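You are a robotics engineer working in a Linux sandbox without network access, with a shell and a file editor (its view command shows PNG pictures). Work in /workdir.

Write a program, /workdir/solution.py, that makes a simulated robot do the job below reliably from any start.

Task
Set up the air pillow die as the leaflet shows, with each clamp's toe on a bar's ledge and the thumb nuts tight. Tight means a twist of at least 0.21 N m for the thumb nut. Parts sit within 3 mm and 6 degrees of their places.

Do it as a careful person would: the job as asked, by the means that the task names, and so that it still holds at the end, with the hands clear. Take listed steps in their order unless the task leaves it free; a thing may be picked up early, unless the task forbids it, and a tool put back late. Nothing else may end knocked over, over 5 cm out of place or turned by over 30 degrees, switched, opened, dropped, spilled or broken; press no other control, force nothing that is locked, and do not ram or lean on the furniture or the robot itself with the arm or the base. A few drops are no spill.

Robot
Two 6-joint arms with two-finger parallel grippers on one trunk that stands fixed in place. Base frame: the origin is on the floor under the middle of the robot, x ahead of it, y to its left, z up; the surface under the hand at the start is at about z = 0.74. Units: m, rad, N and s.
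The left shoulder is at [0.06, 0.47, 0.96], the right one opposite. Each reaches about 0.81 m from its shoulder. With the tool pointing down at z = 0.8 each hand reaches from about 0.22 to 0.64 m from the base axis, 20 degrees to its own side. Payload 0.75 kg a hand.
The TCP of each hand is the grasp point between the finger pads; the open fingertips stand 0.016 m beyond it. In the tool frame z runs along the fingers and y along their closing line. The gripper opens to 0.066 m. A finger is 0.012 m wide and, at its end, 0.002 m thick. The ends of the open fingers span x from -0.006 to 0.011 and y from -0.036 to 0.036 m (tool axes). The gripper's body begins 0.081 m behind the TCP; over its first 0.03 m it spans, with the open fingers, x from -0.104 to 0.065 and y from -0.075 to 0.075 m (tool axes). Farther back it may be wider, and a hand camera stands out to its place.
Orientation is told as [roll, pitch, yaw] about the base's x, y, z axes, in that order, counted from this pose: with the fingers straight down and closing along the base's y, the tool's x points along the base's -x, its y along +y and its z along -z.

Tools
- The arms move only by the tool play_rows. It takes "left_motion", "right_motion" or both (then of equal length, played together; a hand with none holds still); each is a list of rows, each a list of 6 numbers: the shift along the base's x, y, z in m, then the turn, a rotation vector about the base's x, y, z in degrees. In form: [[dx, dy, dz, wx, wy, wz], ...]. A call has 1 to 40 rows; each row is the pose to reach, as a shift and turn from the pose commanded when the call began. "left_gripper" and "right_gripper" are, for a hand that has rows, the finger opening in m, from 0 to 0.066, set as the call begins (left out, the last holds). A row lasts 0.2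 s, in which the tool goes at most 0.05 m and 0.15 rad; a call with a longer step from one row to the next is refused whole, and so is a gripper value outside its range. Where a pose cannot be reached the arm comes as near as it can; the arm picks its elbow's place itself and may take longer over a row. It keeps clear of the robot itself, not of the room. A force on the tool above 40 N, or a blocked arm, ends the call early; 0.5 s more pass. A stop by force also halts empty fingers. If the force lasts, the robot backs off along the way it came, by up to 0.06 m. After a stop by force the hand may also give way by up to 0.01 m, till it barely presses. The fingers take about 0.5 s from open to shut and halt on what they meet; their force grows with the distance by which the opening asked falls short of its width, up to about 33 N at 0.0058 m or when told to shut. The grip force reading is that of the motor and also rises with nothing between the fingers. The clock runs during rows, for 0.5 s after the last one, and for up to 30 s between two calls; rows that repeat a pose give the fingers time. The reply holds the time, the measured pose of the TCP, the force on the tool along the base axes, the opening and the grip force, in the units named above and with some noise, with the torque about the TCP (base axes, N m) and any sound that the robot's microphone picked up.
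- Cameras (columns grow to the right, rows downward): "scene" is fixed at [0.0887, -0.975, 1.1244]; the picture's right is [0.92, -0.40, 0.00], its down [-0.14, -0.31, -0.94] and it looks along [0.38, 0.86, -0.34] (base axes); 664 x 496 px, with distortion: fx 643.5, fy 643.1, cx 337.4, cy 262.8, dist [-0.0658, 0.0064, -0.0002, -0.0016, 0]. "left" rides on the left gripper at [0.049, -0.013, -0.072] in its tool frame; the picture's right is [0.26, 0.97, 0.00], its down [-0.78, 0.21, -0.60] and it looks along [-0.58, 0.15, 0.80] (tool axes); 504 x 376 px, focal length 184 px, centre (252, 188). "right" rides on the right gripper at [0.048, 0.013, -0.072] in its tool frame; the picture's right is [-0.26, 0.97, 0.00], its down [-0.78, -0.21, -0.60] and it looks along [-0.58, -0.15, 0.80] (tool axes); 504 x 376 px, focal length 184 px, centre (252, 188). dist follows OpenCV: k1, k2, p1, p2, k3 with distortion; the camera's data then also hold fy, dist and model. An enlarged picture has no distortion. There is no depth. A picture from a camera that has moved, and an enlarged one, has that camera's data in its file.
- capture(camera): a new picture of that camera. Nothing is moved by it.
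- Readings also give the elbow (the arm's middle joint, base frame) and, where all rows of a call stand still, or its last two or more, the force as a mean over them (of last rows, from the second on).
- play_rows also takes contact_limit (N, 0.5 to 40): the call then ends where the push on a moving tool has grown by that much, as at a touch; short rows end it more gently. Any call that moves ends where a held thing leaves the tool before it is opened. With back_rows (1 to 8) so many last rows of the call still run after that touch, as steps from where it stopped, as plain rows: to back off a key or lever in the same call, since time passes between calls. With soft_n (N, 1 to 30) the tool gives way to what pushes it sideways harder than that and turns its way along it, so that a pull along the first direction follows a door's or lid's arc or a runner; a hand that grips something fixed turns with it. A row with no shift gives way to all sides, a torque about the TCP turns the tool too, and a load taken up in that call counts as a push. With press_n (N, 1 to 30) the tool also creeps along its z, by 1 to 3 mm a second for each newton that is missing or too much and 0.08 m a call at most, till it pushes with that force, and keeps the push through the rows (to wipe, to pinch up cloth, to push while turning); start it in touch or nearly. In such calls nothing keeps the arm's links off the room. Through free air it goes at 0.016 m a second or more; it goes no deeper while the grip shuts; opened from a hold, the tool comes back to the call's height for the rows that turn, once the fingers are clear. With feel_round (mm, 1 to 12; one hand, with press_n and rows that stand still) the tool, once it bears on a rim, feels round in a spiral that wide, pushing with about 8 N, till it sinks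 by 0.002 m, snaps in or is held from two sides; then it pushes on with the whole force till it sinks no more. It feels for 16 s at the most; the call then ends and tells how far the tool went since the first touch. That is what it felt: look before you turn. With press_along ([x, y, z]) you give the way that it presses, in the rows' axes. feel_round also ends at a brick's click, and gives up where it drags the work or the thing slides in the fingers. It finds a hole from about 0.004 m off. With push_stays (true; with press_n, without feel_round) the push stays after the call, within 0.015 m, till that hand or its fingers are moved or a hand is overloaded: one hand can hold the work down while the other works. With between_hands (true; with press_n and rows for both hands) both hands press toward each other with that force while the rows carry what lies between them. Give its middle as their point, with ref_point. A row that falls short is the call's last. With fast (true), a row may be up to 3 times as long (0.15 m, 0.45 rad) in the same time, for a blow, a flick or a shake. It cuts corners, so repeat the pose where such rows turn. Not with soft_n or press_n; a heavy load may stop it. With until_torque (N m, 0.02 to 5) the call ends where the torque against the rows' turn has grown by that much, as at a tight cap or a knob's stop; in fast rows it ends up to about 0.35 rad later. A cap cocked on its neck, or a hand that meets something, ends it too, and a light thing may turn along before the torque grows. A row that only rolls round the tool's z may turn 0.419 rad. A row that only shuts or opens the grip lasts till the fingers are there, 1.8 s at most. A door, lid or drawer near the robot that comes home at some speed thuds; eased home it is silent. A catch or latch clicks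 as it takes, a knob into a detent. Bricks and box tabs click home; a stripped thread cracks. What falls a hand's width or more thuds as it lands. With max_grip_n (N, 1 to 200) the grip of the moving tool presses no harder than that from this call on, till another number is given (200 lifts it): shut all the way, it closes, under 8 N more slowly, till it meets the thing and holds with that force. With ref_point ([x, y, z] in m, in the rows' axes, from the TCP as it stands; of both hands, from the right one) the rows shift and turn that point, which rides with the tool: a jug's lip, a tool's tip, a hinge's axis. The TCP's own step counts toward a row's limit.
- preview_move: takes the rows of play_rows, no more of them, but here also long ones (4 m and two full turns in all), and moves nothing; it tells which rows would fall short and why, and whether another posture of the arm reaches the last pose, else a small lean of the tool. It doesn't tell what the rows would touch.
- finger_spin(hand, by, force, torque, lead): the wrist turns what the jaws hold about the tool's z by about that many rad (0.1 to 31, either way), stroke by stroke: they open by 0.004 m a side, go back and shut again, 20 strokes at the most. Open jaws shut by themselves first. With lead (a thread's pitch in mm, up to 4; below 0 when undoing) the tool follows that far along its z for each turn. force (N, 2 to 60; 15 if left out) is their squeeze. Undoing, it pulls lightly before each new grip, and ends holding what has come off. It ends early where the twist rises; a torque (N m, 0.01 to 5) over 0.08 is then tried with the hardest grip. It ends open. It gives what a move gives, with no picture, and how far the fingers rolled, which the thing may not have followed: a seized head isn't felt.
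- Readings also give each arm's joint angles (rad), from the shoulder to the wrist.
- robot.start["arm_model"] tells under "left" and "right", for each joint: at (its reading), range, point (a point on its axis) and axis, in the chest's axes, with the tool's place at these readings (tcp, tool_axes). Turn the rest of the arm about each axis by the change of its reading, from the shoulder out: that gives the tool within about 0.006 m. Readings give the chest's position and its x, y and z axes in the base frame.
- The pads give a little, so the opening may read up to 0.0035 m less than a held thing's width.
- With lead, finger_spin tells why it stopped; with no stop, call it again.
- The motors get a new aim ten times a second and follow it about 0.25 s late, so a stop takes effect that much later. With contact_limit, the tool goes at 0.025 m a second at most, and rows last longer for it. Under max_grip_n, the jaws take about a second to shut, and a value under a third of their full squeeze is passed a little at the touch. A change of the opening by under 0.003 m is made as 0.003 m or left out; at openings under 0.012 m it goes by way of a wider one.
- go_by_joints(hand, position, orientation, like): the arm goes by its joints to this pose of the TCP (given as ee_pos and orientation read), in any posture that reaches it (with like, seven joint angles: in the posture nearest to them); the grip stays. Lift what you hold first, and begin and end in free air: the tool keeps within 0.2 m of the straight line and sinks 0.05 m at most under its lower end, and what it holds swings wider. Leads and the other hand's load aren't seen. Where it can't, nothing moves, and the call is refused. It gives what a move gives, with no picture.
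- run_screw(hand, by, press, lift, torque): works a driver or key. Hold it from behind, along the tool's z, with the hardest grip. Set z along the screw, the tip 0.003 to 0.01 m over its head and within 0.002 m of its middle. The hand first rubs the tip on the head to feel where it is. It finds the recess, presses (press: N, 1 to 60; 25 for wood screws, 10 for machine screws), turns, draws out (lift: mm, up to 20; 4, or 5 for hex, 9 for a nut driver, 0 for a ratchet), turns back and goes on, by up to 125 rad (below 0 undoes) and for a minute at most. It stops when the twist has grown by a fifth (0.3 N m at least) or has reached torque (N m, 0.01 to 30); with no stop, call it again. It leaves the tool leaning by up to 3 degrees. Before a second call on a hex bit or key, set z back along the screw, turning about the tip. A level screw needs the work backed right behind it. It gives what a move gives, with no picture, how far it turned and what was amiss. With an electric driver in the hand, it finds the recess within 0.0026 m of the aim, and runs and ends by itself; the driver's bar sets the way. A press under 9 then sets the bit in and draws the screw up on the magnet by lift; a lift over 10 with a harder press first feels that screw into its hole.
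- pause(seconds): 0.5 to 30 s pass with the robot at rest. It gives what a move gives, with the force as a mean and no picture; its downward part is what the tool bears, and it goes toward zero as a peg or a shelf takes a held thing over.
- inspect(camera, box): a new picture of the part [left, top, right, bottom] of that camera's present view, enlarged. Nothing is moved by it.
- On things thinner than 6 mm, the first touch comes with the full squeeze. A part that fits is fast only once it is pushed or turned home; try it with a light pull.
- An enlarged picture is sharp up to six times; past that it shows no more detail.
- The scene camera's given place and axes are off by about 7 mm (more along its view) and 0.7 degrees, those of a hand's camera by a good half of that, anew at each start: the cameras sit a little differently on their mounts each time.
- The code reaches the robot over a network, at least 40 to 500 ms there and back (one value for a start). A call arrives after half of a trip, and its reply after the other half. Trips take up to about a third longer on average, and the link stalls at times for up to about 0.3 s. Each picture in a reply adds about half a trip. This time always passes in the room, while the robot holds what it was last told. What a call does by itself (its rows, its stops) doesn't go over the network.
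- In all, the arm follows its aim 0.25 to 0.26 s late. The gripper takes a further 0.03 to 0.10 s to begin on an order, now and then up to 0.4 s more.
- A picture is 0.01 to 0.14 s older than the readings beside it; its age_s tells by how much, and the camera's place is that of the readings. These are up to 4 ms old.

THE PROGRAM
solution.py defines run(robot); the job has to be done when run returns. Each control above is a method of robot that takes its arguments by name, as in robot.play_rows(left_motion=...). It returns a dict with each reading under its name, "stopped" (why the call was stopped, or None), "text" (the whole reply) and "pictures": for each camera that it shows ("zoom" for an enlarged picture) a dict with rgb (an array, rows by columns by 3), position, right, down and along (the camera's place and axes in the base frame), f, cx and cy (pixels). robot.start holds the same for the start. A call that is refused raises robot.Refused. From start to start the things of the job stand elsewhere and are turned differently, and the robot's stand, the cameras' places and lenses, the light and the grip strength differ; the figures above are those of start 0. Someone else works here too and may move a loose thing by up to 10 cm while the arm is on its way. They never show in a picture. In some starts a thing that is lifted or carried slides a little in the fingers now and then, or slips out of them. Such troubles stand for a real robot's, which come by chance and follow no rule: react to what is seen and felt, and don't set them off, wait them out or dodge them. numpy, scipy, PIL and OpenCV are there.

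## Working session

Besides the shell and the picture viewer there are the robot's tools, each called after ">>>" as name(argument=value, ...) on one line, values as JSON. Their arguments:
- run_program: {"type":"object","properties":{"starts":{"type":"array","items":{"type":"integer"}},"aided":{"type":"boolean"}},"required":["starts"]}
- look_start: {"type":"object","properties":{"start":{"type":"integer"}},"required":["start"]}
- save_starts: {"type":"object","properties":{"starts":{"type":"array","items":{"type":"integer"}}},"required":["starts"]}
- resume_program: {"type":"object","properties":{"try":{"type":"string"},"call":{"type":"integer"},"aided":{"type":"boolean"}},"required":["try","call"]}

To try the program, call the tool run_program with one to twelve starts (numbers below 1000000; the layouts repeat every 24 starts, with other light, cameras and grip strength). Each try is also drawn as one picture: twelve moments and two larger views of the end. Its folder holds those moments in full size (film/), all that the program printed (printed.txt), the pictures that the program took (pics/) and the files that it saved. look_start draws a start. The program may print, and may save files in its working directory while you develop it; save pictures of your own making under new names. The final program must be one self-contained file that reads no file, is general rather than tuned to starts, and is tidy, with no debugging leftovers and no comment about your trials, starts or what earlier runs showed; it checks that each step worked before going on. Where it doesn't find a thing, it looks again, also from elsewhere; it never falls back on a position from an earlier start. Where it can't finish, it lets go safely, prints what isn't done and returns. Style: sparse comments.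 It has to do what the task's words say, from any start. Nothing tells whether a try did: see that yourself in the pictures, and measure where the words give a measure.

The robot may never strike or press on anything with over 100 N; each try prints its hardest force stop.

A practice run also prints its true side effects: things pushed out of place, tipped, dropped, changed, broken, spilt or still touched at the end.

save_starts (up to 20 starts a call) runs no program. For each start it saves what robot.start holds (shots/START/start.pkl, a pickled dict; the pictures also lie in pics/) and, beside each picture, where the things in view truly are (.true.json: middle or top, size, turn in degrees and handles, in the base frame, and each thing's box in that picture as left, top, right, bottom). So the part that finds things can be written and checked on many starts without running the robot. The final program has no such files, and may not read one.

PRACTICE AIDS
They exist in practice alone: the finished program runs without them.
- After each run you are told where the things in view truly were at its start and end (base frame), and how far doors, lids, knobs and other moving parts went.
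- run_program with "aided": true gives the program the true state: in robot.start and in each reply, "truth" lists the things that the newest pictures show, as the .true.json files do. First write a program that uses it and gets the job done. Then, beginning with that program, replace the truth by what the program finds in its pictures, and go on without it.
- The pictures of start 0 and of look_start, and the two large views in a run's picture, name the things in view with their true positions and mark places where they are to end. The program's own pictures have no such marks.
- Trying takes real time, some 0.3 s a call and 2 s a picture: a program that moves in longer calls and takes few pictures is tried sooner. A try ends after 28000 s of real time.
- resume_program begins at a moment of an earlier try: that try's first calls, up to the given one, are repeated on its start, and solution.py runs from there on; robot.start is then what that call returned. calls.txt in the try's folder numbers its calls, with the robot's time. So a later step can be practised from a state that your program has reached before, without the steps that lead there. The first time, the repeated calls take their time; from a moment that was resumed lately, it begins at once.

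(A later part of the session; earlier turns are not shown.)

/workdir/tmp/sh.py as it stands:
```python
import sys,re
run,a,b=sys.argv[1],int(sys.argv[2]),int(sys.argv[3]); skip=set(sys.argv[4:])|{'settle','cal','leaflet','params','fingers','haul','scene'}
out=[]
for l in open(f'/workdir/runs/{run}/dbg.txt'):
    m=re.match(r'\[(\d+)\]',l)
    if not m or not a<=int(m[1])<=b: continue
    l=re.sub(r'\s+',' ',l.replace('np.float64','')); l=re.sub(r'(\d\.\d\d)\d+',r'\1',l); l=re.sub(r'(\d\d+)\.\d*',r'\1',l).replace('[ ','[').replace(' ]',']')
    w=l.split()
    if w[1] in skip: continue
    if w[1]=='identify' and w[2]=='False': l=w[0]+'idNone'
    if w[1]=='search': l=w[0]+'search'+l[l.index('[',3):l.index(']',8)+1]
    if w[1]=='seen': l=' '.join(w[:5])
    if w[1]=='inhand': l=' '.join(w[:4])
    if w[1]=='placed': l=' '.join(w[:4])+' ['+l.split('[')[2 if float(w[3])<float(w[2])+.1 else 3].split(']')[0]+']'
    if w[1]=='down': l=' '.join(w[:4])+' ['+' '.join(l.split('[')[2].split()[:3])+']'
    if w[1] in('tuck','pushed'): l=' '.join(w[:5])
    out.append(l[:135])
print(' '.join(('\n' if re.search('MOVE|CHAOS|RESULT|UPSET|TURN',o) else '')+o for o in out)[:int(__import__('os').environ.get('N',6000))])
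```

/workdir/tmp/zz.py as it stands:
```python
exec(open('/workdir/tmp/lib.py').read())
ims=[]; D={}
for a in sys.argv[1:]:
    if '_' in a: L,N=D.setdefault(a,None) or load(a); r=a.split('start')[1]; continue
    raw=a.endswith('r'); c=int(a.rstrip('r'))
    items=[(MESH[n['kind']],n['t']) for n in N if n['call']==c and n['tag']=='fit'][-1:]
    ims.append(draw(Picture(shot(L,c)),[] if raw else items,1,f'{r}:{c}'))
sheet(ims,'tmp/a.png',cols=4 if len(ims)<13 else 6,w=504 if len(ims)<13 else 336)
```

>>> run_program(starts=[147,148,149,150,151,152,153,154,155,156,157,158])

```text
start 147: the program ran to its end; ended at 2504 s after 1512 calls; force stops 0; side effects: none; picture: runs/033_start147/film.png
truly, at the start (base frame, m): corner electrode middle [0.697, 0.234, 0.756], turned -84.0 degrees; corner electrode middle [0.668, 0.148, 0.756], turned 137.0 degrees; corner electrode middle [0.587, 0.199, 0.756], turned 75.0 degrees; corner electrode middle [0.578, 0.377, 0.756], turned 73.0 degrees; long bar electrode middle [0.36, 0.182, 0.756], turned -37.0 degrees; toe clamp middle [0.433, -0.231, 0.745], turned -118.0 degrees; short bar electrode middle [0.412, 0.386, 0.756], turned -164.0 degrees; toe clamp middle [0.337, -0.18, 0.745], turned 172.0 degrees; long bar electrode middle [0.469, 0.184, 0.756], turned -106.0 degrees; toe clamp middle [0.741, -0.324, 0.745], turned 134.0 degrees; short bar electrode middle [0.626, 0.268, 0.756], turned -151.0 degrees; toe clamp middle [0.501, -0.254, 0.745], turned -6.0 degrees; valve ring electrode middle [0.513, -0.329, 0.753], turned -81.0 degrees; spot electrode middle [0.335, -0.341, 0.753], turned -72.0 degrees; spot electrode middle [0.577, -0.247, 0.753], turned -133.0 degrees; thumb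 nut middle [0.468, -0.445, 0.747], turned -67.0 degrees
truly, at the end (base frame, m): corner electrode middle [0.468, 0.031, 0.766], turned 91.0 degrees; corner electrode middle [0.468, -0.131, 0.766], turned 178.0 degrees; corner electrode middle [0.571, -0.131, 0.766], turned -90.0 degrees; corner electrode middle [0.571, 0.032, 0.766], turned 0.0 degrees; long bar electrode middle [0.583, -0.049, 0.766], turned -90.0 degrees; toe clamp middle [0.428, -0.05, 0.761], turned 90.0 degrees; short bar electrode middle [0.52, 0.042, 0.766], turned 0.0 degrees; toe clamp middle [0.52, 0.071, 0.761], turned 1.0 degrees; long bar electrode middle [0.457, -0.05, 0.766], turned 90.0 degrees; toe clamp middle [0.52, -0.172, 0.761], turned 180.0 degrees; short bar electrode middle [0.52, -0.142, 0.766], turned 180.0 degrees; toe clamp middle [0.612, -0.05, 0.761], turned -90.0 degrees; valve ring electrode middle [0.52, -0.01, 0.769], turned -3.0 degrees; spot electrode middle [0.52, -0.1, 0.769], turned 18.0 degrees; spot electrode middle [0.52, -0.061, 0.769], turned -115.0 degrees; thumb nut middle [0.52, 0.082, 0.773], turned -54.0 degrees
The die is set up and its nuts are tight.
calls 1513 real 2437 cpu 169

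start 148: the program ran to its end; ended at 2116 s after 1267 calls; force stops 0; side effects: none; picture: runs/033_start148/film.png
truly, at the start (base frame, m): corner electrode middle [0.454, 0.237, 0.756], turned -90.0 degrees; corner electrode middle [0.61, 0.018, 0.756], turned -4.0 degrees; corner electrode middle [0.673, 0.158, 0.756], turned 118.0 degrees; corner electrode middle [0.392, 0.253, 0.756], turned 98.0 degrees; long bar electrode middle [0.254, 0.096, 0.756], turned -82.0 degrees; toe clamp middle [0.479, -0.312, 0.745], turned -110.0 degrees; short bar electrode middle [0.34, 0.158, 0.756], turned -63.0 degrees; toe clamp middle [0.423, -0.537, 0.745], turned -20.0 degrees; long bar electrode middle [0.536, 0.174, 0.756], turned -92.0 degrees; toe clamp middle [0.288, -0.312, 0.745], turned -111.0 degrees; short bar electrode middle [0.407, 0.137, 0.756], turned -139.0 degrees; toe clamp middle [0.266, -0.47, 0.745], turned 118.0 degrees; valve ring electrode middle [0.597, -0.209, 0.753], turned -21.0 degrees; spot electrode middle [0.25, -0.075, 0.753], turned 106.0 degrees; spot electrode middle [0.42, -0.435, 0.753], turned -53.0 degrees; thumb nut middle [0.551, -0.287, 0.747], turned -77.0 degrees
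truly, at the end (base frame, m): corner electrode middle [0.472, -0.181, 0.766], turned -89.0 degrees; corner electrode middle [0.368, -0.019, 0.766], turned 92.0 degrees; corner electrode middle [0.369, -0.181, 0.766], turned 180.0 degrees; corner electrode middle [0.472, -0.019, 0.766], turned 0.0 degrees; long bar electrode middle [0.484, -0.1, 0.766], turned -90.0 degrees; toe clamp middle [0.328, -0.1, 0.761], turned 90.0 degrees; short bar electrode middle [0.42, -0.007, 0.766], turned 0.0 degrees; toe clamp middle [0.512, -0.101, 0.761], turned -89.0 degrees; long bar electrode middle [0.357, -0.1, 0.766], turned 90.0 degrees; toe clamp middle [0.421, -0.222, 0.761], turned 180.0 degrees; short bar electrode middle [0.42, -0.193, 0.766], turned -180.0 degrees; toe clamp middle [0.42, 0.022, 0.761], turned 0.0 degrees; valve ring electrode middle [0.42, -0.06, 0.769], turned 6.0 degrees; spot electrode middle [0.42, -0.15, 0.769], turned -2.0 degrees; spot electrode middle [0.42, -0.112, 0.769], turned -11.0 degrees; thumb nut middle [0.42, 0.032, 0.773], turned -154.0 degrees
The die is set up and its nuts are tight.
calls 1268 real 2209 cpu 198

start 149: the program ran to its end; ended at 2686 s after 1612 calls; force stops 1, the hardest at 52 N; side effects: none; picture: runs/033_start149/film.png
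truly, at the start (base frame, m): corner electrode middle [0.52, 0.468, 0.756], turned 87.0 degrees; corner electrode middle [0.69, 0.098, 0.756], turned -96.0 degrees; corner electrode middle [0.617, 0.266, 0.756], turned -100.0 degrees; corner electrode middle [0.703, 0.2, 0.756], turned 108.0 degrees; long bar electrode middle [0.366, 0.238, 0.756], turned 94.0 degrees; toe clamp middle [0.74, -0.362, 0.745], turned -18.0 degrees; short bar electrode middle [0.588, 0.341, 0.756], turned -97.0 degrees; toe clamp middle [0.593, -0.334, 0.745], turned -14.0 degrees; long bar electrode middle [0.707, 0.378, 0.756], turned -96.0 degrees; toe clamp middle [0.372, 0.009, 0.745], turned 162.0 degrees; short bar electrode middle [0.349, 0.075, 0.756], turned -28.0 degrees; toe clamp middle [0.425, -0.157, 0.745], turned -157.0 degrees; valve ring electrode middle [0.368, -0.368, 0.753], turned 135.0 degrees; spot electrode middle [0.362, -0.14, 0.753], turned -9.0 degrees; spot electrode middle [0.368, -0.094, 0.753], turned -81.0 degrees; thumb nut middle [0.664, -0.135, 0.747], turned -118.0 degrees
truly, at the end (base frame, m): corner electrode middle [0.572, 0.131, 0.766], turned 0.0 degrees; corner electrode middle [0.468, -0.031, 0.766], turned 179.0 degrees; corner electrode middle [0.572, -0.031, 0.766], turned -90.0 degrees; corner electrode middle [0.469, 0.131, 0.766], turned 90.0 degrees; long bar electrode middle [0.583, 0.051, 0.766], turned -90.0 degrees; toe clamp middle [0.52, -0.072, 0.761], turned 179.0 degrees; short bar electrode middle [0.521, -0.043, 0.766], turned -180.0 degrees; toe clamp middle [0.428, 0.05, 0.761], turned 90.0 degrees; long bar electrode middle [0.458, 0.05, 0.766], turned 90.0 degrees; toe clamp middle [0.52, 0.172, 0.761],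 turned -1.0 degrees; short bar electrode middle [0.521, 0.142, 0.766], turned 0.0 degrees; toe clamp middle [0.612, 0.05, 0.761], turned -90.0 degrees; valve ring electrode middle [0.52, 0.09, 0.769], turned -161.0 degrees; spot electrode middle [0.52, 0.0, 0.769], turned -62.0 degrees; spot electrode middle [0.52, 0.038, 0.769], turned -75.0 degrees; thumb nut middle [0.52, -0.082, 0.773], turned -168.0 degrees
The die is set up and its nuts are tight.
calls 1613 real 2551 cpu 190

start 150: the program did not end by itself; ended at 2006 s after 1352 calls; force stops 0; side effects: none; picture: runs/033_start150/film.png
truly, at the start (base frame, m): corner electrode middle [0.619, 0.373, 0.756], turned -113.0 degrees; corner electrode middle [0.726, 0.487, 0.756], turned 151.0 degrees; corner electrode middle [0.712, 0.392, 0.756], turned -46.0 degrees; corner electrode middle [0.451, 0.343, 0.756], turned 18.0 degrees; long bar electrode middle [0.408, 0.52, 0.756], turned -16.0 degrees; toe clamp middle [0.363, -0.29, 0.745], turned 85.0 degrees; short bar electrode middle [0.535, 0.51, 0.756], turned 54.0 degrees; toe clamp middle [0.457, -0.132, 0.745], turned 63.0 degrees; long bar electrode middle [0.377, 0.442, 0.756], turned 171.0 degrees; toe clamp middle [0.479, -0.287, 0.745], turned 34.0 degrees; short bar electrode middle [0.685, 0.287, 0.756], turned -27.0 degrees; toe clamp middle [0.537, -0.172, 0.745], turned 129.0 degrees; valve ring electrode middle [0.591, -0.279, 0.753], turned 29.0 degrees; spot electrode middle [0.421, -0.188, 0.753], turned 70.0 degrees; spot electrode middle [0.372, -0.065, 0.753], turned 143.0 degrees; thumb nut middle [0.34, -0.237, 0.747], turned 96.0 degrees
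truly, at the end (base frame, m): corner electrode middle [0.571, 0.019, 0.766], turned -90.0 degrees; corner electrode middle [0.468, 0.02, 0.766], turned 178.0 degrees; corner electrode middle [0.468, 0.181, 0.766], turned 91.0 degrees; corner electrode middle [0.57, 0.182, 0.766], turned 3.0 degrees; long bar electrode middle [0.457, 0.101, 0.766], turned 90.0 degrees; short bar electrode middle [0.519, 0.193, 0.766], turned 0.0 degrees; toe clamp middle [0.519, -0.023, 0.761], turned 180.0 degrees; long bar electrode middle [0.584, 0.101, 0.766], turned -90.0 degrees; toe clamp middle [0.52, 0.222, 0.761], turned 1.0 degrees; short bar electrode middle [0.52, 0.007, 0.766], turned 180.0 degrees; toe clamp middle [0.429, 0.1, 0.761], turned 90.0 degrees; valve ring electrode middle [0.52, 0.139, 0.769], turned -150.0 degrees; spot electrode middle [0.52, 0.05, 0.769], turned 8.0 degrees; spot electrode middle [0.521, 0.088, 0.769], turned 141.0 degrees; thumb nut middle [0.622, 0.1, 0.773], turned 55.0 degrees; thumb nut middle [0.52, 0.232, 0.773], turned 174.0 degrees

start 151: the program did not end by itself; ended at 1833 s after 1220 calls; force stops 0; side effects: none; picture: runs/033_start151/film.png
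truly, at the start (base frame, m): corner electrode middle [0.626, 0.256, 0.756], turned 42.0 degrees; corner electrode middle [0.53, 0.42, 0.756], turned 57.0 degrees; corner electrode middle [0.302, 0.164, 0.756], turned -141.0 degrees; corner electrode middle [0.496, 0.296, 0.756], turned -68.0 degrees; long bar electrode middle [0.3, 0.285, 0.756], turned 80.0 degrees; toe clamp middle [0.555, -0.324, 0.745], turned 73.0 degrees; short bar electrode middle [0.581, 0.18, 0.756], turned 139.0 degrees; toe clamp middle [0.647, -0.391, 0.745], turned 66.0 degrees; long bar electrode middle [0.399, 0.257, 0.756], turned 71.0 degrees; toe clamp middle [0.699, -0.522, 0.745], turned 32.0 degrees; short bar electrode middle [0.645, 0.1, 0.756], turned 39.0 degrees; toe clamp middle [0.46, -0.315, 0.745], turned -122.0 degrees; valve ring electrode middle [0.347, -0.28, 0.753], turned 60.0 degrees; spot electrode middle [0.493, -0.255, 0.753], turned 104.0 degrees; spot electrode middle [0.754, -0.462, 0.753], turned 114.0 degrees; thumb nut middle [0.674, -0.236, 0.747], turned -174.0 degrees
truly, at the end (base frame, m): corner electrode middle [0.521, 0.031, 0.766], turned 0.0 degrees; corner electrode middle [0.522, -0.131, 0.766], turned -90.0 degrees; corner electrode middle [0.418, 0.031, 0.766], turned 91.0 degrees; corner electrode middle [0.418, -0.131, 0.766], turned 178.0 degrees; long bar electrode middle [0.533, -0.05, 0.766], turned -90.0 degrees; toe clamp middle [0.469, 0.072, 0.761], turned 0.0 degrees; short bar electrode middle [0.47, 0.043, 0.766], turned 0.0 degrees; toe clamp middle [0.378, -0.05, 0.761], turned 90.0 degrees; long bar electrode middle [0.407, -0.05, 0.766], turned 90.0 degrees; short bar electrode middle [0.47, -0.142, 0.766], turned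 180.0 degrees; toe clamp middle [0.562, -0.049, 0.761], turned -90.0 degrees; valve ring electrode middle [0.471, -0.01, 0.769], turned 0.0 degrees; spot electrode middle [0.47, -0.062, 0.769], turned 122.0 degrees; spot electrode middle [0.47, -0.1, 0.769], turned 115.0 degrees; thumb nut middle [0.368, -0.05, 0.777], turned 58.0 degrees; thumb nut middle [0.572, -0.05, 0.773], turned -178.0 degrees

start 152: the program ran to its end; ended at 2289 s after 1305 calls; force stops 0; side effects: none; picture: runs/033_start152/film.png
truly, at the start (base frame, m): corner electrode middle [0.622, 0.353, 0.756], turned 178.0 degrees; corner electrode middle [0.535, 0.304, 0.756], turned -151.0 degrees; corner electrode middle [0.5, 0.38, 0.756], turned -37.0 degrees; corner electrode middle [0.348, 0.476, 0.756], turned -169.0 degrees; long bar electrode middle [0.34, 0.341, 0.756], turned -153.0 degrees; toe clamp middle [0.544, -0.442, 0.745], turned -77.0 degrees; short bar electrode middle [0.442, 0.293, 0.756], turned 63.0 degrees; toe clamp middle [0.296, -0.006, 0.745], turned 97.0 degrees; long bar electrode middle [0.297, 0.191, 0.756], turned -69.0 degrees; toe clamp middle [0.583, -0.246, 0.745], turned -8.0 degrees; short bar electrode middle [0.564, 0.243, 0.756], turned 14.0 degrees; toe clamp middle [0.536, -0.321, 0.745], turned 46.0 degrees; valve ring electrode middle [0.41, -0.272, 0.753], turned 38.0 degrees; spot electrode middle [0.501, -0.222, 0.753], turned -168.0 degrees; spot electrode middle [0.324, -0.18, 0.753], turned -133.0 degrees; thumb nut middle [0.34, -0.289, 0.747], turned -10.0 degrees
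truly, at the end (base frame, m): corner electrode middle [0.418, -0.03, 0.766], turned 177.0 degrees; corner electrode middle [0.419, 0.131, 0.766], turned 90.0 degrees; corner electrode middle [0.522, 0.131, 0.766], turned -1.0 degrees; corner electrode middle [0.521, -0.032, 0.766], turned -90.0 degrees; long bar electrode middle [0.534, 0.05, 0.766], turned -90.0 degrees; toe clamp middle [0.471, 0.171, 0.761], turned 0.0 degrees; short bar electrode middle [0.469, 0.143, 0.766], turned 0.0 degrees; toe clamp middle [0.563, 0.049, 0.761], turned -90.0 degrees; long bar electrode middle [0.407, 0.051, 0.766], turned 90.0 degrees; toe clamp middle [0.47, -0.071, 0.761], turned -180.0 degrees; short bar electrode middle [0.469, -0.043, 0.766], turned -180.0 degrees; toe clamp middle [0.378, 0.049, 0.761], turned 90.0 degrees; valve ring electrode middle [0.47, 0.089, 0.769], turned -24.0 degrees; spot electrode middle [0.47, 0.038, 0.769], turned 165.0 degrees; spot electrode middle [0.47, 0.0, 0.769], turned 155.0 degrees; thumb nut middle [0.47, -0.082, 0.773], turned 27.0 degrees
The die is set up and its nuts are tight.
calls 1306 real 2346 cpu 197

start 153: the program ran to its end; ended at 3095 s after 1914 calls; force stops 2, the hardest at 54 N; side effects: none; picture: runs/033_start153/film.png
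truly, at the start (base frame, m): corner electrode middle [0.596, 0.466, 0.756], turned -177.0 degrees; corner electrode middle [0.734, 0.515, 0.756], turned 47.0 degrees; corner electrode middle [0.789, 0.367, 0.756], turned -14.0 degrees; corner electrode middle [0.625, 0.356, 0.756], turned 38.0 degrees; long bar electrode middle [0.716, 0.215, 0.756], turned -30.0 degrees; toe clamp middle [0.56, -0.408, 0.745], turned -32.0 degrees; short bar electrode middle [0.403, 0.427, 0.756], turned 170.0 degrees; toe clamp middle [0.475, -0.179, 0.745], turned -176.0 degrees; long bar electrode middle [0.5, 0.318, 0.756], turned 81.0 degrees; toe clamp middle [0.558, -0.132, 0.745], turned -17.0 degrees; short bar electrode middle [0.428, 0.34, 0.756], turned 172.0 degrees; toe clamp middle [0.486, -0.269, 0.745], turned -111.0 degrees; valve ring electrode middle [0.746, -0.314, 0.753], turned 143.0 degrees; spot electrode middle [0.383, -0.392, 0.753], turned 132.0 degrees; spot electrode middle [0.422, -0.136, 0.753], turned 168.0 degrees; thumb nut middle [0.385, -0.275, 0.747], turned 27.0 degrees
truly, at the end (base frame, m): corner electrode middle [0.621, -0.032, 0.766], turned -90.0 degrees; corner electrode middle [0.518, 0.131, 0.766], turned 90.0 degrees; corner electrode middle [0.518, -0.03, 0.766], turned 177.0 degrees; corner electrode middle [0.621, 0.131, 0.766], turned 0.0 degrees; long bar electrode middle [0.507, 0.051, 0.766], turned 90.0 degrees; toe clamp middle [0.479, 0.049, 0.761], turned 90.0 degrees; short bar electrode middle [0.569, 0.143, 0.766], turned 0.0 degrees; long bar electrode middle [0.633, 0.049, 0.766], turned -90.0 degrees; toe clamp middle [0.57, -0.072, 0.761], turned 180.0 degrees; short bar electrode middle [0.57, -0.043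, 0.766], turned -180.0 degrees; toe clamp middle [0.571, 0.172, 0.761], turned 0.0 degrees; valve ring electrode middle [0.57, 0.09, 0.769], turned 167.0 degrees; spot electrode middle [0.57, 0.0, 0.769], turned 64.0 degrees; spot electrode middle [0.57, 0.038, 0.769], turned -143.0 degrees; thumb nut middle [0.57, 0.182, 0.773], turned 15.0 degrees; thumb nut middle [0.672, 0.05, 0.773], turned -10.0 degrees
The die is set up and its nuts are tight.
calls 1915 real 2833 cpu 198

start 154: the program ran to its end; ended at 3073 s after 1636 calls; force stops 0; side effects: none; picture: runs/033_start154/film.png
truly, at the start (base frame, m): corner electrode middle [0.629, 0.349, 0.756], turned 92.0 degrees; corner electrode middle [0.628, 0.056, 0.756], turned -177.0 degrees; corner electrode middle [0.574, 0.437, 0.756], turned 94.0 degrees; corner electrode middle [0.704, 0.352, 0.756], turned -97.0 degrees; long bar electrode middle [0.431, 0.25, 0.756], turned -89.0 degrees; toe clamp middle [0.519, -0.265, 0.745], turned 113.0 degrees; short bar electrode middle [0.386, 0.439, 0.756], turned 93.0 degrees; toe clamp middle [0.513, -0.517, 0.745], turned -66.0 degrees; long bar electrode middle [0.508, 0.263, 0.756], turned 114.0 degrees; toe clamp middle [0.477, -0.185, 0.745], turned -10.0 degrees; short bar electrode middle [0.619, 0.207, 0.756], turned -168.0 degrees; toe clamp middle [0.302, -0.241, 0.745], turned 129.0 degrees; valve ring electrode middle [0.627, -0.257, 0.753], turned 152.0 degrees; spot electrode middle [0.316, 0.007, 0.753], turned -148.0 degrees; spot electrode middle [0.336, -0.294, 0.753], turned 167.0 degrees; thumb nut middle [0.482, -0.448, 0.747], turned -153.0 degrees
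truly, at the end (base frame, m): corner electrode middle [0.521, -0.082, 0.766], turned -90.0 degrees; corner electrode middle [0.418, -0.081, 0.766], turned 178.0 degrees; corner electrode middle [0.521, 0.081, 0.766], turned 0.0 degrees; corner electrode middle [0.418, 0.081, 0.766], turned 91.0 degrees; long bar electrode middle [0.533, 0.0, 0.766], turned -90.0 degrees; toe clamp middle [0.378, -0.001, 0.761], turned 90.0 degrees; short bar electrode middle [0.47, 0.093, 0.766], turned 0.0 degrees; toe clamp middle [0.47, 0.122, 0.761], turned -1.0 degrees; long bar electrode middle [0.406, 0.0, 0.766], turned 90.0 degrees; toe clamp middle [0.561, 0.0, 0.761], turned -90.0 degrees; short bar electrode middle [0.469, -0.093, 0.766], turned -180.0 degrees; toe clamp middle [0.47, -0.122, 0.761], turned -180.0 degrees; valve ring electrode middle [0.47, 0.039, 0.769], turned 178.0 degrees; spot electrode middle [0.47, -0.012, 0.769], turned -150.0 degrees; spot electrode middle [0.47, -0.05, 0.769], turned 107.0 degrees; thumb nut middle [0.47, 0.132, 0.773], turned -41.0 degrees
The die is set up and its nuts are tight.
calls 1637 real 2867 cpu 194

start 155: the program ran to its end; ended at 2162 s after 1461 calls; force stops 0; side effects: none; picture: runs/033_start155/film.png
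truly, at the start (base frame, m): corner electrode middle [0.616, 0.342, 0.756], turned 3.0 degrees; corner electrode middle [0.498, 0.36, 0.756], turned 8.0 degrees; corner electrode middle [0.478, 0.445, 0.756], turned -82.0 degrees; corner electrode middle [0.603, 0.495, 0.756], turned 60.0 degrees; long bar electrode middle [0.256, 0.204, 0.756], turned 60.0 degrees; toe clamp middle [0.384, -0.393, 0.745], turned -44.0 degrees; short bar electrode middle [0.319, 0.464, 0.756], turned 164.0 degrees; toe clamp middle [0.532, -0.124, 0.745], turned -67.0 degrees; long bar electrode middle [0.365, 0.356, 0.756], turned 134.0 degrees; toe clamp middle [0.272, -0.169, 0.745], turned -159.0 degrees; short bar electrode middle [0.612, 0.08, 0.756], turned -87.0 degrees; toe clamp middle [0.319, -0.281, 0.745], turned 71.0 degrees; valve ring electrode middle [0.268, -0.095, 0.753], turned -83.0 degrees; spot electrode middle [0.484, -0.424, 0.753], turned -101.0 degrees; spot electrode middle [0.574, -0.213, 0.753], turned 162.0 degrees; thumb nut middle [0.262, 0.0, 0.747], turned 1.0 degrees
truly, at the end (base frame, m): corner electrode middle [0.47, 0.018, 0.766], turned -93.0 degrees; corner electrode middle [0.472, 0.18, 0.766], turned -2.0 degrees; corner electrode middle [0.368, 0.18, 0.766], turned 93.0 degrees; corner electrode middle [0.369, 0.018, 0.766], turned -180.0 degrees; long bar electrode middle [0.357, 0.099, 0.766], turned 90.0 degrees; toe clamp middle [0.384, -0.393, 0.745], turned -44.0 degrees; short bar electrode middle [0.419, 0.193, 0.766], turned 0.0 degrees; toe clamp middle [0.532, -0.124, 0.745], turned -67.0 degrees; long bar electrode middle [0.484, 0.098, 0.766], turned -90.0 degrees; toe clamp middle [0.272, -0.169, 0.745], turned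 -159.0 degrees; short bar electrode middle [0.613, 0.079, 0.756], turned -87.0 degrees; toe clamp middle [0.319, -0.281, 0.745], turned 71.0 degrees; valve ring electrode middle [0.421, 0.14, 0.769], turned -25.0 degrees; spot electrode middle [0.42, 0.05, 0.769], turned 153.0 degrees; spot electrode middle [0.42, 0.088, 0.769], turned -138.0 degrees; thumb nut middle [0.262, 0.0, 0.747], turned 1.0 degrees
Not done: short bars, toe clamps, thumb nuts.
calls 1462 real 2208 cpu 253

start 156: the program ran to its end; ended at 2510 s after 1542 calls; force stops 0; side effects: none; picture: runs/033_start156/film.png
truly, at the start (base frame, m): corner electrode middle [0.586, 0.365, 0.756], turned 62.0 degrees; corner electrode middle [0.513, 0.325, 0.756], turned -71.0 degrees; corner electrode middle [0.689, 0.13, 0.756], turned -128.0 degrees; corner electrode middle [0.538, 0.233, 0.756], turned -122.0 degrees; long bar electrode middle [0.385, 0.181, 0.756], turned -107.0 degrees; toe clamp middle [0.581, -0.3, 0.745], turned 169.0 degrees; short bar electrode middle [0.538, 0.17, 0.756], turned 2.0 degrees; toe clamp middle [0.339, -0.127, 0.745], turned 30.0 degrees; long bar electrode middle [0.454, 0.222, 0.756], turned 97.0 degrees; toe clamp middle [0.587, -0.44, 0.745], turned -154.0 degrees; short bar electrode middle [0.339, 0.017, 0.756], turned 75.0 degrees; toe clamp middle [0.706, -0.163, 0.745], turned -113.0 degrees; valve ring electrode middle [0.47, -0.464, 0.753], turned 38.0 degrees; spot electrode middle [0.418, -0.406, 0.753], turned -108.0 degrees; spot electrode middle [0.438, -0.339, 0.753], turned 28.0 degrees; thumb nut middle [0.508, -0.547, 0.747], turned -113.0 degrees
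truly, at the end (base frame, m): corner electrode middle [0.572, 0.031, 0.766], turned -1.0 degrees; corner electrode middle [0.572, -0.131, 0.766], turned -90.0 degrees; corner electrode middle [0.468, -0.131, 0.766], turned 178.0 degrees; corner electrode middle [0.468, 0.031, 0.766], turned 91.0 degrees; long bar electrode middle [0.456, -0.05, 0.766], turned 90.0 degrees; toe clamp middle [0.429, -0.05, 0.761], turned 90.0 degrees; short bar electrode middle [0.52, 0.042, 0.766], turned 0.0 degrees; toe clamp middle [0.612, -0.051, 0.761], turned -90.0 degrees; long bar electrode middle [0.583, -0.05, 0.766], turned -90.0 degrees; toe clamp middle [0.52, 0.071, 0.761], turned -1.0 degrees; short bar electrode middle [0.518, -0.143, 0.766], turned 180.0 degrees; toe clamp middle [0.52, -0.172, 0.761], turned -180.0 degrees; valve ring electrode middle [0.52, -0.01, 0.769], turned 16.0 degrees; spot electrode middle [0.52, -0.1, 0.769], turned 42.0 degrees; spot electrode middle [0.52, -0.062, 0.769], turned -7.0 degrees; thumb nut middle [0.52, 0.082, 0.773], turned -130.0 degrees
The die is set up and its nuts are tight.
calls 1543 real 2449 cpu 176

start 157: the program ran to its end; ended at 3769 s after 2247 calls; force stops 7, the hardest at 40 N; side effects: none; picture: runs/033_start157/film.png
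truly, at the start (base frame, m): corner electrode middle [0.644, 0.427, 0.756], turned 53.0 degrees; corner electrode middle [0.689, 0.213, 0.756], turned 116.0 degrees; corner electrode middle [0.461, 0.45, 0.756], turned -146.0 degrees; corner electrode middle [0.662, 0.349, 0.756], turned -139.0 degrees; long bar electrode middle [0.381, 0.338, 0.756], turned 111.0 degrees; toe clamp middle [0.344, -0.178, 0.745], turned 21.0 degrees; short bar electrode middle [0.576, 0.35, 0.756], turned -143.0 degrees; toe clamp middle [0.5, -0.381, 0.745], turned -23.0 degrees; long bar electrode middle [0.484, 0.269, 0.756], turned -89.0 degrees; toe clamp middle [0.398, -0.364, 0.745], turned 85.0 degrees; short bar electrode middle [0.363, 0.182, 0.756], turned -105.0 degrees; toe clamp middle [0.674, -0.226, 0.745], turned 134.0 degrees; valve ring electrode middle [0.489, -0.223, 0.753], turned -180.0 degrees; spot electrode middle [0.352, -0.119, 0.753], turned 104.0 degrees; spot electrode middle [0.713, -0.34, 0.753], turned 5.0 degrees; thumb nut middle [0.665, -0.314, 0.747], turned -63.0 degrees
truly, at the end (base frame, m): corner electrode middle [0.571, 0.081, 0.766], turned 0.0 degrees; corner electrode middle [0.468, -0.081, 0.766], turned 179.0 degrees; corner electrode middle [0.572, -0.081, 0.766], turned -90.0 degrees; corner electrode middle [0.468, 0.081, 0.766], turned 91.0 degrees; long bar electrode middle [0.458, 0.0, 0.766], turned 90.0 degrees; toe clamp middle [0.616, 0.008, 0.768], turned -142.0 degrees; short bar electrode middle [0.52, -0.093, 0.766], turned -180.0 degrees; toe clamp middle [0.5, -0.381, 0.745], turned -23.0 degrees; long bar electrode middle [0.579, 0.0, 0.763], turned -90.0 degrees; toe clamp middle [0.398, -0.364, 0.745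], turned 85.0 degrees; short bar electrode middle [0.52, 0.093, 0.766], turned 0.0 degrees; toe clamp middle [0.674, -0.226, 0.745], turned 134.0 degrees; valve ring electrode middle [0.52, 0.04, 0.769], turned 136.0 degrees; spot electrode middle [0.52, -0.012, 0.769], turned 146.0 degrees; spot electrode middle [0.52, -0.05, 0.769], turned 22.0 degrees; thumb nut middle [0.665, -0.314, 0.747], turned -63.0 degrees
Not done: toe clamps, thumb nuts.
calls 2248 real 3056 cpu 224

start 158: the program ran to its end; ended at 2592 s after 1472 calls; force stops 0; side effects: none; picture: runs/033_start158/film.png
truly, at the start (base frame, m): corner electrode middle [0.658, 0.122, 0.756], turned 17.0 degrees; corner electrode middle [0.287, -0.084, 0.756], turned 122.0 degrees; corner electrode middle [0.483, 0.331, 0.756], turned 8.0 degrees; corner electrode middle [0.543, 0.119, 0.756], turned 174.0 degrees; long bar electrode middle [0.296, 0.129, 0.756], turned 64.0 degrees; toe clamp middle [0.296, -0.202, 0.745], turned 46.0 degrees; short bar electrode middle [0.494, 0.242, 0.756], turned 178.0 degrees; toe clamp middle [0.719, -0.333, 0.745], turned 180.0 degrees; long bar electrode middle [0.356, 0.314, 0.756], turned 76.0 degrees; toe clamp middle [0.409, -0.55, 0.745], turned 178.0 degrees; short bar electrode middle [0.47, 0.151, 0.756], turned 140.0 degrees; toe clamp middle [0.475, -0.569, 0.745], turned -24.0 degrees; valve ring electrode middle [0.407, -0.324, 0.753], turned 125.0 degrees; spot electrode middle [0.527, -0.335, 0.753], turned -177.0 degrees; spot electrode middle [0.339, -0.331, 0.753], turned 130.0 degrees; thumb nut middle [0.608, -0.621, 0.747], turned 151.0 degrees
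truly, at the end (base frame, m): corner electrode middle [0.521, -0.018, 0.766], turned 1.0 degrees; corner electrode middle [0.522, -0.181, 0.766], turned -90.0 degrees; corner electrode middle [0.418, -0.181, 0.766], turned 179.0 degrees; corner electrode middle [0.418, -0.019, 0.766], turned 91.0 degrees; long bar electrode middle [0.533, -0.101, 0.766], turned -90.0 degrees; toe clamp middle [0.471, 0.022, 0.761], turned 0.0 degrees; short bar electrode middle [0.469, -0.008, 0.766], turned 0.0 degrees; toe clamp middle [0.47, -0.222, 0.761], turned 180.0 degrees; long bar electrode middle [0.408, -0.1, 0.766], turned 90.0 degrees; toe clamp middle [0.378, -0.101, 0.761], turned 90.0 degrees; short bar electrode middle [0.47, -0.193, 0.766], turned -180.0 degrees; toe clamp middle [0.562, -0.1, 0.761], turned -90.0 degrees; valve ring electrode middle [0.47, -0.06, 0.769], turned 101.0 degrees; spot electrode middle [0.47, -0.112, 0.769], turned -152.0 degrees; spot electrode middle [0.47, -0.15, 0.769], turned 147.0 degrees; thumb nut middle [0.368, -0.1, 0.773], turned -2.0 degrees
The die is set up and its nuts are tight.
calls 1473 real 2531 cpu 194
```

```bash
cd /workdir; ls -la runs/033_start150 runs/033_start151 | head -30; cat runs/033_start150/printed.txt | tail; cat runs/033_start151/printed.txt | tail; tail -3 runs/033_start150/calls.txt; tail -3 runs/033_start151/calls.txt; df -h /workdir | tail -1; free -m; du -sh runs
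```

```text
runs/033_start150:
total 1648
drwxr-xr-x  4 agent agent    4096 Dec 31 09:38 .
drwxr-xr-x 99 agent agent    4096 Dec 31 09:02 ..
-rw-r--r--  1 agent agent   29747 Jan  1  1970 calls.txt
drwxr-xr-x  2 agent agent    4096 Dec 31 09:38 film
-rw-r--r--  1 agent agent 1485231 Jan  1  1970 film.png
drwxr-xr-x  2 agent agent   28672 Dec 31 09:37 pics
-rw-r--r--  1 agent agent       0 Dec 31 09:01 printed.txt
-rw-r--r--  1 agent agent  119388 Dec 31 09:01 solution.py

runs/033_start151:
total 1588
drwxr-xr-x  4 agent agent    4096 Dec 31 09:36 .
drwxr-xr-x 99 agent agent    4096 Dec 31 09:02 ..
-rw-r--r--  1 agent agent   26562 Jan  1  1970 calls.txt
drwxr-xr-x  2 agent agent    4096 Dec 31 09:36 film
-rw-r--r--  1 agent agent 1423013 Jan  1  1970 film.png
drwxr-xr-x  2 agent agent   32768 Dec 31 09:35 pics
-rw-r--r--  1 agent agent       0 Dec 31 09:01 printed.txt
-rw-r--r--  1 agent agent  119388 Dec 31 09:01 solution.py
1350 2005.4 s play_rows
1351 2005.5 s capture
1352 2005.9 s inspect
1218 1832.7 s play_rows
1219 1832.8 s capture
1220 1833.1 s inspect
/dev/vda        252G   17G   65G  20% /
               total        used        free      shared  buff/cache   available
Mem:            3984         325        3712          13         141        3659
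Swap:              0           0           0
15G	runs
```

```bash
cd /workdir; grep -n "MOVE\|UPSET" runs/033_start155/dbg.txt | awk '{print $1,$2,$3,$4,$5}' | sed 's/^[0-9]*://' | tr '\n' ';' | cut -c1-2500; echo; grep -n "MOVE\|UPSET" runs/033_start157/dbg.txt | awk '{print $1,$2,$3,$4,$5}' | sed 's/^[0-9]*://' | tr '\n' ';' | cut -c1-2500
```

```text
[99] MOVE ring ('left', True,;[130] MOVE spot ('right', True,;[170] MOVE spot ('right', True,;[183] UPSET stopped in row;[199] MOVE spot ('right', False,;[234] MOVE spot ('left', True,;[256] MOVE corner ('left', True,;[277] MOVE corner ('left', True,;[301] MOVE corner ('left', True,;[326] MOVE corner ('left', True,;[352] MOVE long ('left', True,;[394] MOVE corner ('right', True,;[464] MOVE corner ('right', True,;[504] MOVE long ('left', False,;[538] MOVE long ('left', False,;[573] MOVE long ('left', True,;[580] MOVE long ('left', True,;[596] MOVE long ('left', True,;[672] MOVE corner ('right', True,;[699] MOVE long ('left', True,;[782] MOVE corner ('left', True,;[829] MOVE long ('left', True,;[896] MOVE long ('left', True,;[970] MOVE short ('left', True,;[977] MOVE short ('left', True,;[1050] MOVE short ('left', True,;[1115] MOVE short ('left', False,;[1122] MOVE short ('left', False,;[1138] MOVE short ('left', False,;[1145] MOVE short ('left', False,;[1152] MOVE short ('left', False,;[1159] MOVE short ('left', False,;[1166] MOVE short ('left', False,;[1173] MOVE short ('left', False,;[1180] MOVE short ('left', False,;[1187] MOVE short ('left', False,;[1194] MOVE short ('left', False,;[1201] MOVE short ('left', False,;[1208] MOVE short ('left', False,;[1215] MOVE short ('left', False,;[1222] MOVE short ('left', False,;[1229] MOVE short ('left', False,;[1236] MOVE short ('left', False,;[1243] MOVE short ('left', False,;[1250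] MOVE short ('left', False,;[1257] MOVE short ('left', False,;[1264] MOVE short ('left', False,;[1271] MOVE short ('left', False,;[1278] MOVE short ('left', False,;[1285] MOVE short ('left', False,;[1292] MOVE short ('left', False,;[1299] MOVE short ('left', False,;[1306] MOVE short ('left', False,;[1313] MOVE short ('left', False,;[1320] MOVE short ('left', False,;[1327] MOVE short ('left', False,;[1334] MOVE short ('left', False,;[1341] MOVE short ('left', False,;[1348] MOVE short ('left', False,;[1355] MOVE short ('left', False,;[1362] MOVE short ('left', False,;[1369] MOVE short ('left', False,;[1376] MOVE short ('left', False,;[1383] MOVE short ('left', False,;[1390] MOVE short ('left', False,;[1397] MOVE short ('left', False,;[1404] MOVE short ('left', False,;[1411] MOVE short ('left', False,;[1418] MOVE short ('left', False,;[1425] MOVE short ('left', False,;[1432] MOVE short ('left', False,;[1439] MOVE short ('left', False,;[1446] MOVE short ('left', False,;[1453] MOVE short ('left', False,;

[64] MOVE ring ('right', True,;[85] MOVE spot ('right', True,;[107] MOVE spot ('right', True,;[131] MOVE corner ('left', True,;[157] MOVE corner ('left', False,;[173] MOVE corner ('right', True,;[198] MOVE corner ('left', True,;[221] MOVE corner ('left', True,;[232] MOVE corner ('left', True,;[249] MOVE corner ('left', True,;[264] MOVE corner ('left', True,;[292] MOVE long ('left', True,;[380] MOVE corner ('left', True,;[416] MOVE long ('left', True,;[471] MOVE short ('left', True,;[514] MOVE short ('left', False,;[530] MOVE short ('right', True,;[578] MOVE clamp ('right', True,;[759] MOVE clamp ('left', False,;[764] MOVE clamp None None;[937] MOVE clamp None None;[1109] MOVE clamp None None;[1281] MOVE clamp None None;[1445] MOVE clamp ('left', False,;[1659] MOVE clamp ('left',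 False,;[1671] UPSET stopped in row;[1672] UPSET stopped in row;[1673] UPSET stopped in row;[1674] UPSET stopped in row;[1675] UPSET stopped in row;[1676] UPSET stopped in row;[1677] UPSET stopped in row;[2005] MOVE long None None;[2027] MOVE long None None;[2032] MOVE long None None;[2037] MOVE long None None;[2043] MOVE long None None;[2049] MOVE long None None;[2055] MOVE long None None;[2062] MOVE long None None;[2069] MOVE long None None;[2075] MOVE long None None;[2085] MOVE long None None;[2092] MOVE long None None;[2099] MOVE long None None;[2106] MOVE long None None;[2112] MOVE long None None;[2118] MOVE long None None;[2124] MOVE long None None;[2135] MOVE long None None;[2143] MOVE long None None;[2150] MOVE long None None;[2157] MOVE long None None;[2164] MOVE long None None;[2172] MOVE long None None;[2179] MOVE long None None;[2189] MOVE long None None;[2194] MOVE long None None;[2201] MOVE long None None;[2211] MOVE long None None;[2219] MOVE long None None;[2230] MOVE long None None;[2238] MOVE long None None;[2246] MOVE long None None;
```

```bash
cd /workdir; awk -F'[][]' '$2>=1110 && $2<=1146' runs/033_start155/dbg.txt | cut -c1-170; N=5000 python tmp/sh.py 033_start157 578 765 step grip search lower along
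```

```text
[1110]   placed 0.87 0.87 287 [ 0.71  1.77  0.57  2.01 -3.18 46.8 ] [ 0.66  1.8   0.96  2.6  -1.95 47.87] 1.0
[1115]   placed 0.87 0.88 347 [ -0.05  -1.38   0.71  -0.45   1.39 -40.25] [ -0.06  -1.38   0.86  -0.25   1.73 -40.3 ] 1.0
[1115] MOVE short ('left', False, np.float64(4.9), 43, 0.012, 0) [191.86 -19.85  -0.29] [  0. -90.  -6.] 1596.6
[1118]   seen 0.69 290 0.86 [-0.6  -0.54 -0.58 -5.2   5.7  -0.16]
[1121]    settle 2 [ 4.64 -1.23  6.53 -0.97 10.71 -2.59]
[1122] MOVE short ('left', False, np.float64(6.0), 43, 0.012, 0) [191.38 -20.33  -0.89] [  0. -90.  -6.] 1610.6
[1125]   seen 0.76 307 0.86 [ 0.32 -0.41  1.07  1.25  1.85  0.25]
[1128]    settle 2 [ 2.73 -1.64  4.63 -1.23  8.89 -7.88]
[1129]   seen 0.71 259 0.73 [ 0.21 -0.05 -0.17 -1.87  0.55 -0.9 ]
[1137]    settle 7 [  7.74  -5.03  23.93 -10.65 -12.33  -8.18]
[1138] MOVE short ('left', False, np.float64(7.1), 43, 0.012, 0) [191.97 -20.74   0.01] [  0. -90.  -6.] 1641.6
[1141]   seen 0.81 244 0.92 [ 0.07  0.62  0.19  2.49 -0.64  1.21]
[1144]    settle 2 [  5.5   -3.58  17.76 -10.68 -11.58 -12.66]
[1145] MOVE short ('left', False, np.float64(8.0), 43, 0.012, 0) [192.   -20.15   0.2 ] [  0. -90.  -6.] 1652.0
[578] placed 0.88 0.89 [0.28 -1.02 0.6 -1.84 -2.78 -23] 
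[578] MOVE clamp ('right', True, (7.1), 46, 0.02, 0) [-175 -176 -11] [102 0. 0.] 954  [581] seen 0.78 156 1.0 [583] seen 0.63 274 1.0 [586] closed 23 24  [588] inhand 0.84 0.82 [588] PUT True 5.4 [0. 0. 12 0. 0. 436]  [591] inhand 0.7 0.71 [593] down 0 4.0 [0.98 0.5 0.16] [598] placed 0.03 0.59 [-2.42 -0.91 6.65 50 166 424] [598] straighten left True 1.0 0.0 1.2 [-4.61 19 -25 357 -686 414]  [604] pushed [0.67 7.61 -0.69] [605] pushed [1.44 3.7 -0.75] [606] pushed [2.18 2.13 -1.25] [607] pushed [3.33 1.68 -0.12] [612] placed 0.05 0.66 [-1.29 -0.58 6.26 52 210 382] [612] straighten left True 1.0 1.0 1.2 [-4.61 19 -25 357 -686 414]  [616] pushed [1.09 6.64 0.77] [617] pushed [1.28 3.86 0.38] [618] pushed [1.46 2.12 0.83] [619] pushed [2.38 1.32 0.39] [620] pushed [3.86 0.72 0.6] [625]idNone [626] placed 0.05 0.71 [-1.09 -0.69 6.34 45 217 301] [626] straighten left True 1.0 2.0 1.2 [-4.61 19 -25 357 -686 414]  [630] pushed [1.09 5.92 0.25] [631] pushed [0.94 2.75 0.53] [632] pushed [2.6 1.19 0.28] [633] pushed [2.56 1.07 -1.35] [634] pushed [4.01 0.41 0.87] [639] placed 0.1 0.67 [-1.08 -0.52 5.94 37 213 239] [639] straighten left True 1.0 3.0 1.2 [-4.61 19 -25 357 -686 414]  [647] pushed [-0.11 5.26 0.63] [648] pushed [1.41 2.17 0.09] [649] pushed [1.05 1.27 -0.58] [650] pushed [4.33 -0.16 1.39] [651] pushed [3.88 0.22 -0.09] [656] placed 0.09 0.71 [-1.09 -0.68 5.68 37 199 253] [656] straighten left True 1.0 4.0 1.2 [-4.61 19 -25 357 -686 414]  [662] pushed [0.95 6.67 -0.32] [663] pushed [0.31 2.08 1.04] [664] pushed [1.43 1.26 -0.97] [665] pushed [4.28 -0.21 1.11] [666] pushed [4.78 -1.13 2.19] [671] placed 0.17 0.73 [-0.58 -0.93 6.02 12 178 102] [671] straighten left True 1.0 5.0 1.2 [-4.61 19 -25 357 -686 414]  [675] pushed [-0.34 3.22 -0.82] [676] pushed [0.46 0.9 0.5] [677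] pushed [1.64 -0.53 0.32] [678] pushed [3.48 -2.26 0.86] [679] pushed [2.56 -2.04 -2.61] [684] placed 0.14 0.69 [-0.76 -1.1 6. -1.31 189 -122] [684] straighten right True -1.0 0.0 1.37 [-5.29 -21 -24 -518 -640 -296]  [691] pushed [1.28 -5.59 -0.58] [692] pushed [0.3 -1.43 0.] [693] pushed [1.72 0.16 0.7] [694] pushed [1.2 0.29 -0.88] [699]idNone [700] placed 0.06 0.73 [-0.45 1.36 6.36 -0.67 192 -59] [700] straighten right True -1.0 1.0 1.37 [-5.29 -21 -24 -518 -640 -296]  [705] pushed [0.37 -1.81 -0.1] [706] pushed [1.68 0.77 -1.] [707] pushed [1.57 1.5 1.11] [712]idNone [713] placed 0.12 0.72 [-0.43 1.48 6.32 5.46 190 10] [713] straighten left True 1.0 5.0 1.2 [-4.61 19 -25 357 -686 414]  [720] pushed [1.92 4.49 1.64] [721] pushed [-0.72 1.74 -1.6] [722] pushed [1.85 -0.3 0.58] [723] pushed [2.63 -3.19 0.95] [724] pushed [3.35 -4.01 -1.2] [729] placed 0.11 0.71 [-1.25 -0.75 5.93 -36 210 -246] [729] straighten right True -1.0 2.0 1.37 [-5.29 -21 -24 -518 -640 -296]  [734] pushed [0.8 -6.5 -0.36] [735] pushed [0.33 -3.53 -1.93] [736] pushed [0.15 -1.76 -2.34] [737] pushed [3.17 -1.28 -1.65] [738] pushed [3.57 -1.24 -1.61] [743]idNone [744] placed 0.09 0.67 [-0.54 1.09 6.05 -17 209 -232] [744] straighten right True -1.0 3.0 1.37 [-5.29 -21 -24 -518 -640 -296]  [749] pushed [0.29 -5.04 -1.48] [750] pushed [0.51 -2.19 -2.19] [751] pushed [2.72 -1.36 -0.97] [752] pushed [4.06 -1. -2.16] [753] pushed [4.74 -0.98 -1.57] [758]idNone [759] placed 0.1 0.68 [-0.58 1.04 5.91 -20 209 -244] 
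[759] MOVE clamp ('left', False, (6.7), 42, 0.02, 0) [92 3.44 12] [102 0. 0.] 1282  [764] seen 0.42 178 0.97 
[764] MOVE clamp None None [102 0. 0.] 1297 
```

```bash
cd /workdir; N=2500 python tmp/sh.py 033_start157 292 416 step grip search lower along inhand seen; python tmp/zz.py 033_start157 588 591 597r 598 612 639 713 759 && cp tmp/a.png tmp/b.png;  python tmp/zz.py 033_start155 1118 1125 1129 1141 1117r 1140r
```

```text
[292] placed 0.72 0.72 [0.24 0.02 0.02 0.99 -0.98 1.86] 
[292] MOVE long ('left', True, (10), 43, 0.01, 0) [-36 268 -0.34] [60 0. -6.] 497  [303] closed 11 12  [305] PUT True 7.97 [0.69 0. 1.31 0. -209 0.]  [329] across 1 [0.99 0.58] 4.81 5.82 [-1.92 -0.54 -1.04]  [333] dip 1 [2.91 62 16 2.97 -56 15] [-0.15 0.22 0.17 0.77 -0.19 -4.52]  [353] down 0 6.0 [0.26 -0.3 -0.18] [358] tuck [-0.51 1.32 1.29 [362] tuck [-0.43 2.45 0.09 [367] placed 0.87 0.89 [0.15 2.13 -0.45 1.99 -4.32 9.87] [372] placed 0.88 0.89 [0.19 2.35 0.56 -1.83 -1.51 82] [376]idNone [379]idNone [380] placed 0.86 0.85 [0.46 0.19 0.53 -0.16 -0.18 2.59] 
[380] MOVE corner ('left', True, (2.0), 25, 0.01, 0) [49 82 10] [51 81 -6.] 641  [389] closed 12 12  [391] PUT True 0.34 [0. 0. 0. 0. 0. 0.]  [410] down 0 6.0 [0.28 -0.5 0.38] [416] placed 0.7 0.7 [0.11 0.35 -0.07 0.41 -1.5 -1.63] 
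[416] MOVE long ('left', True, (1.7), 31, 0.01, 0) [-138 337 0.33] [-60 0. -6.] 697 
```

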